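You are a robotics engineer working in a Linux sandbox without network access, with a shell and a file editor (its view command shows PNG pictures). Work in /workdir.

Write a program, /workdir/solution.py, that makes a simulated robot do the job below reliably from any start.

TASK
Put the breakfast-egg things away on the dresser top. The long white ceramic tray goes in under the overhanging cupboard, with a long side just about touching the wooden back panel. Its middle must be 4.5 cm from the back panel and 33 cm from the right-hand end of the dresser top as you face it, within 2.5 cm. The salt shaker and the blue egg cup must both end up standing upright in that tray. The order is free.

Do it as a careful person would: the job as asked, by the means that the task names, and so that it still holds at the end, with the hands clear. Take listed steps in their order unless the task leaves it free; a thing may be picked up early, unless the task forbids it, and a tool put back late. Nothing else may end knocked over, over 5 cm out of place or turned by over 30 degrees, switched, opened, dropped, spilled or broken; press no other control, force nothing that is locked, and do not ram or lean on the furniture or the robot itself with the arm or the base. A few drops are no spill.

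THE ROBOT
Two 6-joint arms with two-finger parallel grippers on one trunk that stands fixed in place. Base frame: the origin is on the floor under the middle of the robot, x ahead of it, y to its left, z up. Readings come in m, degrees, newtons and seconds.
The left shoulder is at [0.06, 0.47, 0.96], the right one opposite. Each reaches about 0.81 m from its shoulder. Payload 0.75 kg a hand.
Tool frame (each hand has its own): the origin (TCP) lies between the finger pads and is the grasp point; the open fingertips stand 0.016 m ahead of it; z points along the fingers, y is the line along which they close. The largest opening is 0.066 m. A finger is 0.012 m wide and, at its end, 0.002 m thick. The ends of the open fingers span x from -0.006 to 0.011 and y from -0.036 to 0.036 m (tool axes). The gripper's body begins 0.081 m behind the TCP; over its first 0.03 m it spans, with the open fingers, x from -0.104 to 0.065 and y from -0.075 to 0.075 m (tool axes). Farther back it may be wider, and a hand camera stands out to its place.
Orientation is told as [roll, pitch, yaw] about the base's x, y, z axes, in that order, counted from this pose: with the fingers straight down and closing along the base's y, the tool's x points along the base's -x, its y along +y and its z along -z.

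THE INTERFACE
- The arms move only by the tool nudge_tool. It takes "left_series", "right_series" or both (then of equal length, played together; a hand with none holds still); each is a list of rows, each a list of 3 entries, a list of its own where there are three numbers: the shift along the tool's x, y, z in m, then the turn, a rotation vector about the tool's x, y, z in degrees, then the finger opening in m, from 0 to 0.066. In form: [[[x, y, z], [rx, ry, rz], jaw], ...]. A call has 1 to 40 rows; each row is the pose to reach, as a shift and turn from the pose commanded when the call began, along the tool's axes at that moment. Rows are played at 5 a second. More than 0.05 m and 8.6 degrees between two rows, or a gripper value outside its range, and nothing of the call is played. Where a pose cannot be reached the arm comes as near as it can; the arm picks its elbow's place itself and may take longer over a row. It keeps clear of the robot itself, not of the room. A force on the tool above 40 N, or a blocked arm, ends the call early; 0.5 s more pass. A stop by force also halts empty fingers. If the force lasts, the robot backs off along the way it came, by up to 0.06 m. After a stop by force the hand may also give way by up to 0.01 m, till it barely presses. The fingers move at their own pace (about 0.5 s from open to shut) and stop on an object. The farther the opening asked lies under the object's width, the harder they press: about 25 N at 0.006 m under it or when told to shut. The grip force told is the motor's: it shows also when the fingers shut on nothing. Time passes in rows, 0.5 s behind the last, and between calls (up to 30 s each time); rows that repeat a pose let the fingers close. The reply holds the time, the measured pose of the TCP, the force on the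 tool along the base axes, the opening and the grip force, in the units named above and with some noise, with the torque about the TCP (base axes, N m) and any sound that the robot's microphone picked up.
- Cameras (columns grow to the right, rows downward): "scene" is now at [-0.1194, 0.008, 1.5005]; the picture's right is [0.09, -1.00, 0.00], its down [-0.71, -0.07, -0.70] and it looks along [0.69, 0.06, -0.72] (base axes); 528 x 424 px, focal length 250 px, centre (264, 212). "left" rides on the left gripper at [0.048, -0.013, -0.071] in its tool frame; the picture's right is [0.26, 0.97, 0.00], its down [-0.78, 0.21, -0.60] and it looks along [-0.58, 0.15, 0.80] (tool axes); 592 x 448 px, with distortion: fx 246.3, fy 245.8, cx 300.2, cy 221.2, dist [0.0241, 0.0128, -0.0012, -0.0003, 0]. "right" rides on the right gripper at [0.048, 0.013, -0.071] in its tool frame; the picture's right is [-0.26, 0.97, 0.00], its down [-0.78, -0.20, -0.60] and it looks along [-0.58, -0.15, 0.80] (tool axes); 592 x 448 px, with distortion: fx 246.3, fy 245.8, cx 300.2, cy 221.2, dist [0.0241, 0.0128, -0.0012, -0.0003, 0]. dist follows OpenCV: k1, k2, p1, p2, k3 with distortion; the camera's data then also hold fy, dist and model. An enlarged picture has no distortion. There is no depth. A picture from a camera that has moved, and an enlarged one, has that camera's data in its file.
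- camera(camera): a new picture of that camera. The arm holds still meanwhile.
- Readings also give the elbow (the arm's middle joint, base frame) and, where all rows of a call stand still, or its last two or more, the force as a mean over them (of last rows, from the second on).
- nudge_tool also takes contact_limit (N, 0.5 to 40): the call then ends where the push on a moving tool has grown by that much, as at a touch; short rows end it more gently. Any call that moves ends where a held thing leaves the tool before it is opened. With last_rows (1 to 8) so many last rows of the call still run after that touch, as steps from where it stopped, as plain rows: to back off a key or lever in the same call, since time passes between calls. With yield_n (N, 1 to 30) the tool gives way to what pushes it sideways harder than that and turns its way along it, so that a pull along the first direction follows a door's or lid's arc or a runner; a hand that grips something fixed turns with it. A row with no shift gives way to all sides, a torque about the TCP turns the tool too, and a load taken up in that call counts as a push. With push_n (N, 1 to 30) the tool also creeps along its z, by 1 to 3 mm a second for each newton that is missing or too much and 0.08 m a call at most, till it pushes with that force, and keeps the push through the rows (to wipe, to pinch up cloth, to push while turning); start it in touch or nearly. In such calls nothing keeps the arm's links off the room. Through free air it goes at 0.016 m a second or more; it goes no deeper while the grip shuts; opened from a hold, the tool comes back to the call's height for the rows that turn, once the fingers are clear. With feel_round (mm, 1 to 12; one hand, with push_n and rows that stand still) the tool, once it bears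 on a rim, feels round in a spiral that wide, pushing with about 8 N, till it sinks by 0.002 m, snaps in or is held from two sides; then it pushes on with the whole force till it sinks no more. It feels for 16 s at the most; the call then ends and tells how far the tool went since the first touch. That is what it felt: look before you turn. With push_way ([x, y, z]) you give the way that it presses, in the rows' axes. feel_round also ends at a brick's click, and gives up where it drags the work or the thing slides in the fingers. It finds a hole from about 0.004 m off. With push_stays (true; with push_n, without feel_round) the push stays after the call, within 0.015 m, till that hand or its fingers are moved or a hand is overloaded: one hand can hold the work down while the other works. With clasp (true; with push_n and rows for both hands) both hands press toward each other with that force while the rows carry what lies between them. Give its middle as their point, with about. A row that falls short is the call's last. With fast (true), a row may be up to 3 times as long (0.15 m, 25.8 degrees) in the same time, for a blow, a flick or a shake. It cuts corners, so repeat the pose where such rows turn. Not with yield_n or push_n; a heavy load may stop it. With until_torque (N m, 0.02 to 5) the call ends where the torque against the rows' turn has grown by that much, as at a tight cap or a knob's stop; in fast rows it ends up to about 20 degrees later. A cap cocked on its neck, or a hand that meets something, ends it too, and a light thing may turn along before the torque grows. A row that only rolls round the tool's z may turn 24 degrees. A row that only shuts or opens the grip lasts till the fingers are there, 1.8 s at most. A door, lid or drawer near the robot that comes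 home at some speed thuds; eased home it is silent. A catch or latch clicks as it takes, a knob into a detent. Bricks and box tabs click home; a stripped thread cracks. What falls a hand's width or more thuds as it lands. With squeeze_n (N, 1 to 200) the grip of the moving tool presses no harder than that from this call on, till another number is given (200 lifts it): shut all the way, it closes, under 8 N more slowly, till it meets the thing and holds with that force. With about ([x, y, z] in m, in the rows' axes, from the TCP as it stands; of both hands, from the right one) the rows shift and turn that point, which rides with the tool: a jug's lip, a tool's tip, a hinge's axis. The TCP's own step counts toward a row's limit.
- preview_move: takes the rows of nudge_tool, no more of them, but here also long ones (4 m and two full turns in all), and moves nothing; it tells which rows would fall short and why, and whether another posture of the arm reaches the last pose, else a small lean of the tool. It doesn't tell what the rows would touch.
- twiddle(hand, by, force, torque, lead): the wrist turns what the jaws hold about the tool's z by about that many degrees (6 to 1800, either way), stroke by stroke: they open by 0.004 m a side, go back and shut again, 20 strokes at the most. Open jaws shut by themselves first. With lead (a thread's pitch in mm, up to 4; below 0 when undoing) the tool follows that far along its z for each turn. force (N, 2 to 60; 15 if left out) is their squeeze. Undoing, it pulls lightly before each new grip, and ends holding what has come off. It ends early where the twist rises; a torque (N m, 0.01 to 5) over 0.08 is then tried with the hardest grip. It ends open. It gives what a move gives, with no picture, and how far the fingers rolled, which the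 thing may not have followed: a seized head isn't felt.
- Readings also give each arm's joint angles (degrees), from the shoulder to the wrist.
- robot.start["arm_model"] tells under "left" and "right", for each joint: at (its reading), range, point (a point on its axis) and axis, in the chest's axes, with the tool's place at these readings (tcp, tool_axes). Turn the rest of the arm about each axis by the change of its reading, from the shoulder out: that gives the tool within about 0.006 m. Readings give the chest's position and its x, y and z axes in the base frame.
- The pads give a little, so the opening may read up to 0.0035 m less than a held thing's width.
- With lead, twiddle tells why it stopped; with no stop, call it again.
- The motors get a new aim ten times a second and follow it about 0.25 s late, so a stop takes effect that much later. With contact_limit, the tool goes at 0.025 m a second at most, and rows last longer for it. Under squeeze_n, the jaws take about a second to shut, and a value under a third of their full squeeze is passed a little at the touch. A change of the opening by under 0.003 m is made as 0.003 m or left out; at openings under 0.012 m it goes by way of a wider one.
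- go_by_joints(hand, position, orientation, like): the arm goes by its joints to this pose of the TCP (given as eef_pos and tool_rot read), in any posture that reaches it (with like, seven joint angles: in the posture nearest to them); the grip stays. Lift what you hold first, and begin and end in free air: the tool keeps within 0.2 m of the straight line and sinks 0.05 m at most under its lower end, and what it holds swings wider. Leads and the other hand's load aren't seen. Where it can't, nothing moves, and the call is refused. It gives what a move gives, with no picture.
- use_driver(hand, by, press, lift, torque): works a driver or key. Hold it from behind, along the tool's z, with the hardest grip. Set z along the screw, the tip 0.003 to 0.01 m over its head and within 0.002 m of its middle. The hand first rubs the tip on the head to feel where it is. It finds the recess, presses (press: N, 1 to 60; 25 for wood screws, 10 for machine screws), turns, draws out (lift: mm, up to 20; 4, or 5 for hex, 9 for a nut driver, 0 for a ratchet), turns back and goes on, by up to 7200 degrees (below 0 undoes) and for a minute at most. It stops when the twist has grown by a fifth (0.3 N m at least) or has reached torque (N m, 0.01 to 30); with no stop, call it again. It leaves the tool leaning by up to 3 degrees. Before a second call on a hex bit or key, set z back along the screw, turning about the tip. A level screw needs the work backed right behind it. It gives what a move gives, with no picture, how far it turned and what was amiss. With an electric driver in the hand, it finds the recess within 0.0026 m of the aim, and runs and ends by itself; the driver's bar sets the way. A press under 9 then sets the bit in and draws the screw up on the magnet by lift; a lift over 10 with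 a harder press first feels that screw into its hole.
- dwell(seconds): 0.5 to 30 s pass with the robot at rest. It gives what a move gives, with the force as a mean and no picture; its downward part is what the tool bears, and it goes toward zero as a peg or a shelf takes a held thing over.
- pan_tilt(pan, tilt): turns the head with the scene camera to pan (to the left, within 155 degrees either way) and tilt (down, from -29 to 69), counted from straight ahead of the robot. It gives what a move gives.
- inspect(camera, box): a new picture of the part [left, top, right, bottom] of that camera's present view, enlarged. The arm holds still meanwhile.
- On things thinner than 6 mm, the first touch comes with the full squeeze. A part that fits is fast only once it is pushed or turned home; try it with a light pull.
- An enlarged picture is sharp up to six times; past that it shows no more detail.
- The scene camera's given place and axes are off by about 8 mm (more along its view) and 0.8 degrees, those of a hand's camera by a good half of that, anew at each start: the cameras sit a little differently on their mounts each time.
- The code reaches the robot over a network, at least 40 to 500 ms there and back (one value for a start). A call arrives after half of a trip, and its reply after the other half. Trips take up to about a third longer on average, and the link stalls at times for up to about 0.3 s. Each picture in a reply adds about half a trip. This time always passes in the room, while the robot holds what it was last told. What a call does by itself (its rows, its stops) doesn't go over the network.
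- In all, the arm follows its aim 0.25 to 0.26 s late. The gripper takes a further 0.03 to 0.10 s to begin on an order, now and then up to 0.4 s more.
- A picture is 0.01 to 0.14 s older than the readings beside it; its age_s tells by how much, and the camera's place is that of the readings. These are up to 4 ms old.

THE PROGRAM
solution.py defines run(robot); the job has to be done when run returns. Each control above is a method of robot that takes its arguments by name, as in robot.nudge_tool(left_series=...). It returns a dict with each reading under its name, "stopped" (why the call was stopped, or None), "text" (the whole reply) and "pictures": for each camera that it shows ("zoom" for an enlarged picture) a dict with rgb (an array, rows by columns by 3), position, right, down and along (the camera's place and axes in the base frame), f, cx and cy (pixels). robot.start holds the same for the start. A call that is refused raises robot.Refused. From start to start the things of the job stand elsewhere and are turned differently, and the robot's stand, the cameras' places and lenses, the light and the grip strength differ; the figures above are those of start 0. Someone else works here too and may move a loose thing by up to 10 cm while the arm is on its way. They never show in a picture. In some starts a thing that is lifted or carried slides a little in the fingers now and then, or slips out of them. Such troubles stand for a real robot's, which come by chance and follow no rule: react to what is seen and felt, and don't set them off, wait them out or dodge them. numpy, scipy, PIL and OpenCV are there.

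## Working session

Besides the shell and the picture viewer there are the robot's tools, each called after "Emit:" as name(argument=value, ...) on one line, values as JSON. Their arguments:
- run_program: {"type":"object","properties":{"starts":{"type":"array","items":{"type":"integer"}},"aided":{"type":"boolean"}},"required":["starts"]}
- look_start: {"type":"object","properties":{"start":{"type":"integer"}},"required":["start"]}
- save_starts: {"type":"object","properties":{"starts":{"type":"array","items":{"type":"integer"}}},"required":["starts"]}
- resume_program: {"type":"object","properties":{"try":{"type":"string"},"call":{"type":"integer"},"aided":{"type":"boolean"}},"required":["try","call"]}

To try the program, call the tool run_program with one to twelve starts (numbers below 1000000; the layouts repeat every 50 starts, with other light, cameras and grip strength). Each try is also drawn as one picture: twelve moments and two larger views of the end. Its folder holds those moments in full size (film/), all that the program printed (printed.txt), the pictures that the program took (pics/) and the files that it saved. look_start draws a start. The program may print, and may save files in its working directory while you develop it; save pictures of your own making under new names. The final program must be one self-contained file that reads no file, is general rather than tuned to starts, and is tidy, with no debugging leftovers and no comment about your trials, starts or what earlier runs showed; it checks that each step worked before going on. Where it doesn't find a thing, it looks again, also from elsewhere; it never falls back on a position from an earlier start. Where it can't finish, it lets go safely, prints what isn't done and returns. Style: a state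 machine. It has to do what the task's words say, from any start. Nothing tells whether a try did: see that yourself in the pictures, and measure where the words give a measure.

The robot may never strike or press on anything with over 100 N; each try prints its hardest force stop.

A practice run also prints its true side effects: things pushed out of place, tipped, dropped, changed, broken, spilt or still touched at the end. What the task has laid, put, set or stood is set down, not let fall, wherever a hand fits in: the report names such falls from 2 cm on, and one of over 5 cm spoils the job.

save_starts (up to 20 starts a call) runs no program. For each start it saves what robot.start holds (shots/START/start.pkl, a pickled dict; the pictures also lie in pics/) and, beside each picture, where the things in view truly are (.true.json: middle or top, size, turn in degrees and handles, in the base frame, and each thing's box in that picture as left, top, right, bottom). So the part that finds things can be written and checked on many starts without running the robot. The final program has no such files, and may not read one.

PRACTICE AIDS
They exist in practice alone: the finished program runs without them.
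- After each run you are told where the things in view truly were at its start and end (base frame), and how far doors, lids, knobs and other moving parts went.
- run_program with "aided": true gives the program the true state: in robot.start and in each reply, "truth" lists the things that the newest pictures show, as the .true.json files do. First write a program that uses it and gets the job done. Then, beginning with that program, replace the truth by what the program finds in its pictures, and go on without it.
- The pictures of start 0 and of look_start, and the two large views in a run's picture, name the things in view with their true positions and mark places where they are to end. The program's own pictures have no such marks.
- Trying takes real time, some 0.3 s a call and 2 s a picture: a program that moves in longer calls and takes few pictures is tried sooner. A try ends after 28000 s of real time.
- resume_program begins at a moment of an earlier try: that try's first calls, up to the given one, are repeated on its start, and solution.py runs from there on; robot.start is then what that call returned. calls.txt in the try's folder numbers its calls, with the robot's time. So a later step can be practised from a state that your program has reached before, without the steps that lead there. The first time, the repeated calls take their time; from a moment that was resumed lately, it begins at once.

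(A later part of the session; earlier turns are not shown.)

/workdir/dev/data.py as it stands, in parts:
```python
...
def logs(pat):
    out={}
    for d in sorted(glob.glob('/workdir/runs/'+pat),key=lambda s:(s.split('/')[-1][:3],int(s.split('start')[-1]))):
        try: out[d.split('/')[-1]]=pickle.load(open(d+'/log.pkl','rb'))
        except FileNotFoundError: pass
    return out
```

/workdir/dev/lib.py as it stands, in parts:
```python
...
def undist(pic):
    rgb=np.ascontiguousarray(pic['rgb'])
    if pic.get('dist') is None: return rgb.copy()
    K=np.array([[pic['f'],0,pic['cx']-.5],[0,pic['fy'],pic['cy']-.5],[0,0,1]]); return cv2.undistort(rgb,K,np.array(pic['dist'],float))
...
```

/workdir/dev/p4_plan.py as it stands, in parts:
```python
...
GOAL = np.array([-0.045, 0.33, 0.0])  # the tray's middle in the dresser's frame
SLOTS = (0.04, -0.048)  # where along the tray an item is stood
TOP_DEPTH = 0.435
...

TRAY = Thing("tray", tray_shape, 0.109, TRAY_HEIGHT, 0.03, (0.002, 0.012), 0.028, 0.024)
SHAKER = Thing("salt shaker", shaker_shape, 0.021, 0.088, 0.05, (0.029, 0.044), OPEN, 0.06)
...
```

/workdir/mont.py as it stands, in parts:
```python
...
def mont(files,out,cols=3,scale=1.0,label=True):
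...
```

View /workdir/start0/pics/000_scene.png

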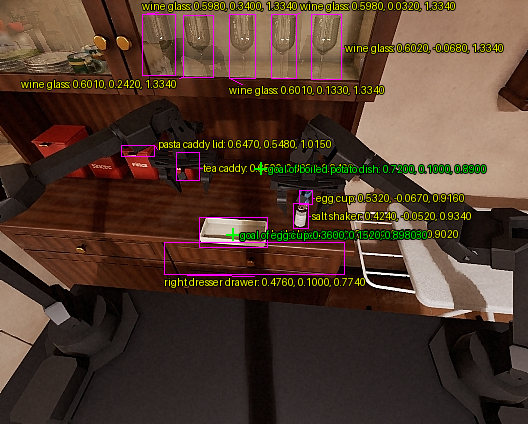

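```bash
cd /workdir; cat dev/exlib.py; cat dev/ex6.py; cat dev/data.py; cat mont.py; ls runs/008_start0 runs/008_start0/film | head -40
```

```text
import pickle
rad=np.radians
def radial(h,p):
    d=np.array(p)[:2]-SHOULDER[h][:2]; return np.arctan2(d[1],d[0])
def P(p,az,pitch): return Pose(np.array(p,float),tool_axes(az,rad(pitch)))
class X:
    def __init__(s,robot):
        s.robot=robot; s.link=Link(robot); s.arm={h:Arm(s.link,h) for h in SHOULDER}; s.log=[]; s.T={}
        s.upd()
        for a in s.arm.values(): a.take_over()
    def upd(s):
        for t in s.link.readings.get('truth',[]): s.T[t['name']]=t
    def truth(s,n): s.upd(); return np.array(s.T[n]['centre'])
    def go(s,h,*w,**kw):
        a=s.arm[h]
        try: a.move(*w,**kw)
        except Setback as e: print('SETBACK',e)
        q=a.pose()
        print(h,'go',w[-1].pos.round(3),'err',((q.pos-w[-1].pos)*1000).round(1),np.degrees(vector_of(q.rot@w[-1].rot.T)).round(1),'bend %.0f'%np.degrees(joints_of(h,q)[2]),'F',a.reading('force'),'t',s.link.readings['time_s'])
    def grip(s,h,j,**kw):
        a=s.arm[h]
        try: a.grip(j,**kw)
        except Setback as e: print('SETBACK',e)
        print(h,'grip',j,a.gap(),a.reading('grasp_force'))
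    def pic(s,cam,tag,box=None):
        r=s.link.call('camera',camera=cam) if box is None else s.link.call('inspect',camera=cam,box=[float(b) for b in box])
        pic=r['pictures'][cam if box is None else 'zoom']; s.upd()
        s.log.append(dict(cam=cam,tag=tag,pic=pic,box=box,truth=dict(s.T),r={k:v for k,v in s.link.readings.items() if k not in('pictures','arm_model','truth')}))
        return pic
    def zoom_at(s,full,p,half,tag):
        d=np.array(p)-full['position']; z=d@full['along']; u=full['cx']+full['f']*(d@full['right'])/z; v=full['cy']+full['f']*(d@full['down'])/z
        w=half*full['f']/z
        return s.pic('scene',tag,[u-w*1.245,v-w,u+w*1.245,v+w])
    def save(s): pickle.dump(s.log,open('log.pkl','wb'))
def run(robot):
    x=X(robot); TR='boiled potato dish'
    x.go=lambda h,*w,**k: x.arm[h].move(*w,**k)
    x.go('left',P([0.26,0.55,1.08],0,80),speed=0.25); x.go('right',P([0.26,-0.45,1.08],0,80),speed=0.25)
    x.link.call('pan_tilt',pan=4,tilt=38)
    full=x.pic('scene','full'); x.zoom_at(full,[0.53,0.1,0.92],0.36,'survey')
    for n,t,h in ((TR,'ztray',0.12),('salt shaker','zsalt',0.07),('egg cup','zcup',0.07)): x.zoom_at(full,x.truth(n),h,t)
    gy=x.T['dresser top']['top'][1]-0.3
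    x.zoom_at(full,[0.72,gy-0.12,0.9],0.2,'zback')
    for h in ('left','right'):
        x.pic(h,'finger'); x.grip(h,0.03); x.pic(h,'finger'); x.grip(h,0.066)
    for n,zz,nm in (('salt shaker',0.945,'salt'),('egg cup',0.93,'cup')):
        O=x.truth(n); h='right' if O[1]<0.0 else 'left'
        g=P([O[0],O[1],zz],radial(h,O),48); back=-g.rot[:,2]
        try:
            x.go(h,g.shifted(back*0.15),speed=0.2); x.pic(h,nm); x.go(h,g.shifted(back*0.09),speed=0.1); x.pic(h,nm)
            x.go(h,g.shifted(back*0.16),speed=0.15)
            x.go(h,P([0.26,0.55 if h=='left' else -0.45,1.08],0,80),speed=0.25)
        except Setback as e: print(e)
    T=x.truth(TR); g=P([T[0]-0.015,T[1]+0.097,0.918],0,45); back=-g.rot[:,2]
    x.grip('left',0.032)
    try:
        x.go('left',g.shifted(back*0.15),speed=0.2); x.pic('left','tray'); x.go('left',g.shifted(back*0.07)); x.pic('left','tray')
    except Setback as e: print(e)
    x.save()
import pickle,glob,numpy as np
def logs(pat):
    out={}
    for d in sorted(glob.glob('/workdir/runs/'+pat),key=lambda s:(s.split('/')[-1][:3],int(s.split('start')[-1]))):
        try: out[d.split('/')[-1]]=pickle.load(open(d+'/log.pkl','rb'))
        except FileNotFoundError: pass
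    return out
import sys,numpy as np
from PIL import Image,ImageDraw
def mont(files,out,cols=3,scale=1.0,label=True):
    ims=[Image.open(f).convert('RGB') if isinstance(f,str) else Image.fromarray(f) for f in files]
    w=int(max(i.width for i in ims)*scale);h=int(max(i.height for i in ims)*scale)
    rows=(len(ims)+cols-1)//cols
    M=Image.new('RGB',(w*min(cols,len(ims)),h*rows))
    for k,i in enumerate(ims):
        i=i.resize((int(i.width*scale),int(i.height*scale)),Image.LANCZOS)
        if label and isinstance(files[k],str): ImageDraw.Draw(i).text((3,3),'/'.join(files[k].split('/')[-3:]),fill=(0,255,0))
        M.paste(i,((k%cols)*w,(k//cols)*h))
    M.save(out)
if __name__=='__main__':
    mont(sys.argv[4:],sys.argv[1],int(sys.argv[2]),float(sys.argv[3]))
runs/008_start0:
calls.txt
film
film.png
log.pkl
pics
printed.txt
solution.py

runs/008_start0/film:
00_0s.png
01_9s.png
02_10s.png
03_10s.png
04_15s.png
05_21s.png
06_28s.png
07_34s.png
08_39s.png
09_39s.png
10_46s.png
11_46s.png
```

```bash
cd /workdir; sed -i 's/^SLOTS = (0.04, -0.048)/SLOTS = (0.026, -0.056)/; s/0.03, (0.002, 0.012), 0.028, 0.024)/0.03, (0.002, 0.012), 0.026, 0.02)/' dev/p4_plan.py; time python dev/simplan.py
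```

```text
0 True 4s salt/l p50 az-55>-29 n4 to(0.36,0.18) b56 c1.1 | egg /r p50 az40>47 n4 to(0.36,0.10) b53 c1.4 | tray/l p40 az0>0 n3 to(0.72,0.11) b39 c3.5
1 True 4s salt/l p58 az-55>-39 n4 to(0.38,0.21) b80 c1.0 | egg /r p42 az10>47 n4 to(0.38,0.13) b47 c1.9 | tray/l p40 az0>0 n3 to(0.72,0.21) b57 c2.4
2 True 3s salt/l p50 az-62>-41 n4 to(0.51,0.08) b59 c1.1 | egg /r p50 az5>46 n4 to(0.51,0.00) b50 c1.5 | tray/l p40 az0>0 n3 to(0.72,0.11) b39 c3.2
3 True 4s egg /r p50 az-10>27 n4 to(0.40,0.06) b44 c1.7 | salt/r p58 az43>38 n4 to(0.40,-0.02) b70 c0.9 | tray/l p40 az0>0 n3 to(0.72,0.11) b39 c3.5
4 True 4s egg /r p58 az26>30 n4 to(0.36,0.05) b53 c1.3 | salt/r p50 az44>40 n4 to(0.36,-0.03) b60 c0.9 | tray/l p40 az0>0 n3 to(0.72,0.11) b39 c3.5
5 True 15s tray/l p50 az0>0 n3 to(0.41,0.11) b50 c2.2 | egg /l p50 az-30>-14 n4 to(0.41,0.13) b49 c1.1 | salt/r p50 az32>41 n4 to(0.41,0.05) b57 c1.0 | tray/l p40 az0>0 n3 to(0.72,0.11) b39 c3.4
6 True 4s salt/l p58 az-51>-33 n4 to(0.45,0.22) b75 c1.0 | egg /l p42 az-54>20 n4 to(0.45,0.14) b53 c2.2 | tray/l p40 az0>0 n3 to(0.72,0.11) b39 c3.3
7 True 4s salt/l p50 az-59>-51 n4 to(0.40,0.22) b52 c1.3 | egg /r p42 az54>61 n4 to(0.40,0.14) b42 c2.0 | tray/l p40 az0>0 n3 to(0.72,0.11) b39 c3.4
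8 True 5s egg /l p34 az-31>-2 n4 to(0.59,0.14) b47 c1.9 | salt/l p42 az-75>-56 n5 to(0.59,0.22) b51 c1.7 | tray/l p40 az0>0 n3 to(0.72,0.16) b49 c2.0
9 True 3s salt/l p50 az-57>-42 n4 to(0.49,0.08) b75 c0.9 | egg /r p50 az58>48 n4 to(0.49,0.00) b57 c1.3 | tray/l p40 az0>0 n3 to(0.72,0.11) b39 c3.2
10 True 2s salt/l p34 az-47>-4 n4 to(0.44,0.21) b41 c2.1 | egg /r p34 az4>42 n4 to(0.44,0.12) b44 c2.2 | tray/l p40 az0>0 n3 to(0.72,0.11) b39 c3.3
11 True 4s salt/l p58 az-52>-37 n4 to(0.40,0.21) b54 c1.1 | egg /r p42 az73>61 n4 to(0.40,0.13) b45 c1.9 | tray/l p40 az0>0 n3 to(0.72,0.11) b39 c3.4
12 True 4s egg /r p50 az24>27 n4 to(0.41,0.07) b48 c1.3 | salt/r p58 az47>37 n4 to(0.41,-0.02) b67 c0.9 | tray/l p40 az0>0 n3 to(0.72,0.11) b39 c3.4
13 True 5s egg /l p34 az-34>-10 n4 to(0.39,0.19) b45 c1.9 | salt/r p42 az73>60 n4 to(0.39,0.11) b53 c1.3 | tray/l p40 az0>0 n3 to(0.72,0.11) b39 c3.5
14 True 4s egg /l p58 az-40>-15 n4 to(0.38,0.16) b55 c1.1 | salt/r p50 az39>45 n4 to(0.38,0.08) b56 c0.9 | tray/l p40 az0>0 n3 to(0.72,0.21) b57 c2.5
15 True 46s tray/l p50 az-90>-90 n2 to(0.45,0.09) b51 c1.2 | salt/l p42 az-53>-13 n4 to(0.45,0.11) b51 c1.2 | egg /r p42 az-9>37 n4 to(0.45,0.03) b47 c5.2 | tray/l p40 az0>0 n3 to(0.72,0.16) b49 c2.2
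16 True 2s salt/l p50 az-54>-36 n4 to(0.50,0.15) b64 c1.0 | egg /r p34 az4>36 n4 to(0.50,0.07) b48 c1.9 | tray/l p40 az0>0 n3 to(0.72,0.11) b39 c3.2
17 True 5s salt/r p50 az29>32 n4 to(0.36,0.09) b48 c1.1 | egg /r p58 az38>43 n4 to(0.36,0.01) b56 c1.4 | tray/l p40 az0>0 n3 to(0.72,0.11) b39 c3.5
18 True 6s egg /l p34 az-48>-3 n5 to(0.45,0.21) b49 c2.0 | salt/l p42 az-37>19 n4 to(0.45,0.13) b60 c1.7 | tray/l p40 az0>0 n3 to(0.72,0.11) b39 c3.4
19 True 10s salt/l p34 az-35>-5 n4 to(0.58,0.11) b47 c1.4 | egg /r p34 az-28>29 n4 to(0.58,0.03) b39 c3.3 | tray/l p40 az0>0 n3 to(0.72,0.11) b39 c3.0
real	2m19.109s
user	2m18.264s
sys	0m0.198s
```

```bash
cd /workdir; cat > dev/t.py <<'E'
exec(open('/workdir/dev/lib.py').read())
LG=logs('007*')
for k,L in LG.items():
    print(k,[(i,e['tag'],e['cam'][0]) for i,e in enumerate(L)])
L=LG['007_start3']
es=[e for e in L if e['tag'] in('end','drag','near','over','down','held')]
mont([undist(e['pic']) for e in es][:12],'/tmp/a.png',cols=3,scale=0.8)
E
python dev/t.py
```

```text
007_start3 [(0, 'full', 's'), (1, 'survey', 's'), (2, 'finger', 'l'), (3, 'finger', 'r'), (4, 'salt', 'r'), (5, 'salt', 'r'), (6, 'salt', 'r'), (7, 'saltheld', 'r'), (8, 'saltheld', 'r'), (9, 'saltnear', 'r'), (10, 'saltover', 'r'), (11, 'saltdown', 'r'), (12, 'saltleft', 'r'), (13, 'cup', 'r'), (14, 'cup', 'r'), (15, 'cup', 'r'), (16, 'cupheld', 'r'), (17, 'cupheld', 'r'), (18, 'cupnear', 'r'), (19, 'cupover', 'r'), (20, 'cupdown', 'r'), (21, 'cupleft', 'r'), (22, 'survey', 's'), (23, 'tray', 'l'), (24, 'tray', 'l'), (25, 'drag', 'l'), (26, 'drag', 'l'), (27, 'drag', 'l'), (28, 'drag', 'l'), (29, 'drag', 'l'), (30, 'drag', 'l'), (31, 'drag', 'l'), (32, 'surveyarm', 's'), (33, 'drag', 'l'), (34, 'drag', 'l'), (35, 'survey', 's'), (36, 'end', 's')]
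007_start17 [(0, 'full', 's'), (1, 'survey', 's'), (2, 'finger', 'l'), (3, 'finger', 'r'), (4, 'salt', 'r'), (5, 'salt', 'r'), (6, 'salt', 'r'), (7, 'saltheld', 'r'), (8, 'saltheld', 'r'), (9, 'saltnear', 'r'), (10, 'saltover', 'r'), (11, 'saltdown', 'r'), (12, 'saltleft', 'r'), (13, 'cup', 'r'), (14, 'cup', 'r'), (15, 'cup', 'r'), (16, 'cupheld', 'r'), (17, 'cupheld', 'r'), (18, 'cupnear', 'r'), (19, 'cupover', 'r'), (20, 'cupdown', 'r'), (21, 'cupleft', 'r'), (22, 'survey', 's'), (23, 'tray', 'l'), (24, 'tray', 'l'), (25, 'drag', 'l'), (26, 'drag', 'l'), (27, 'drag', 'l'), (28, 'drag', 'l'), (29, 'drag', 'l'), (30, 'drag', 'l'), (31, 'drag', 'l'), (32, 'surveyarm', 's'), (33, 'drag', 'l'), (34, 'survey', 's'), (35, 'end', 's')]
```

```bash
cd /workdir; cat > dev/t.py <<'E'
exec(open('/workdir/dev/lib.py').read())
LG=logs('007*')
L=LG['007_start3']
es=[L[i] for i in (22,32,36,7,9,10,19,24,34)]
mont([cv2.resize(undist(e['pic']),(528,410)) for e in es],'/tmp/a.png',cols=3,scale=1)
E
python dev/t.py
```

```text
(no output)
```

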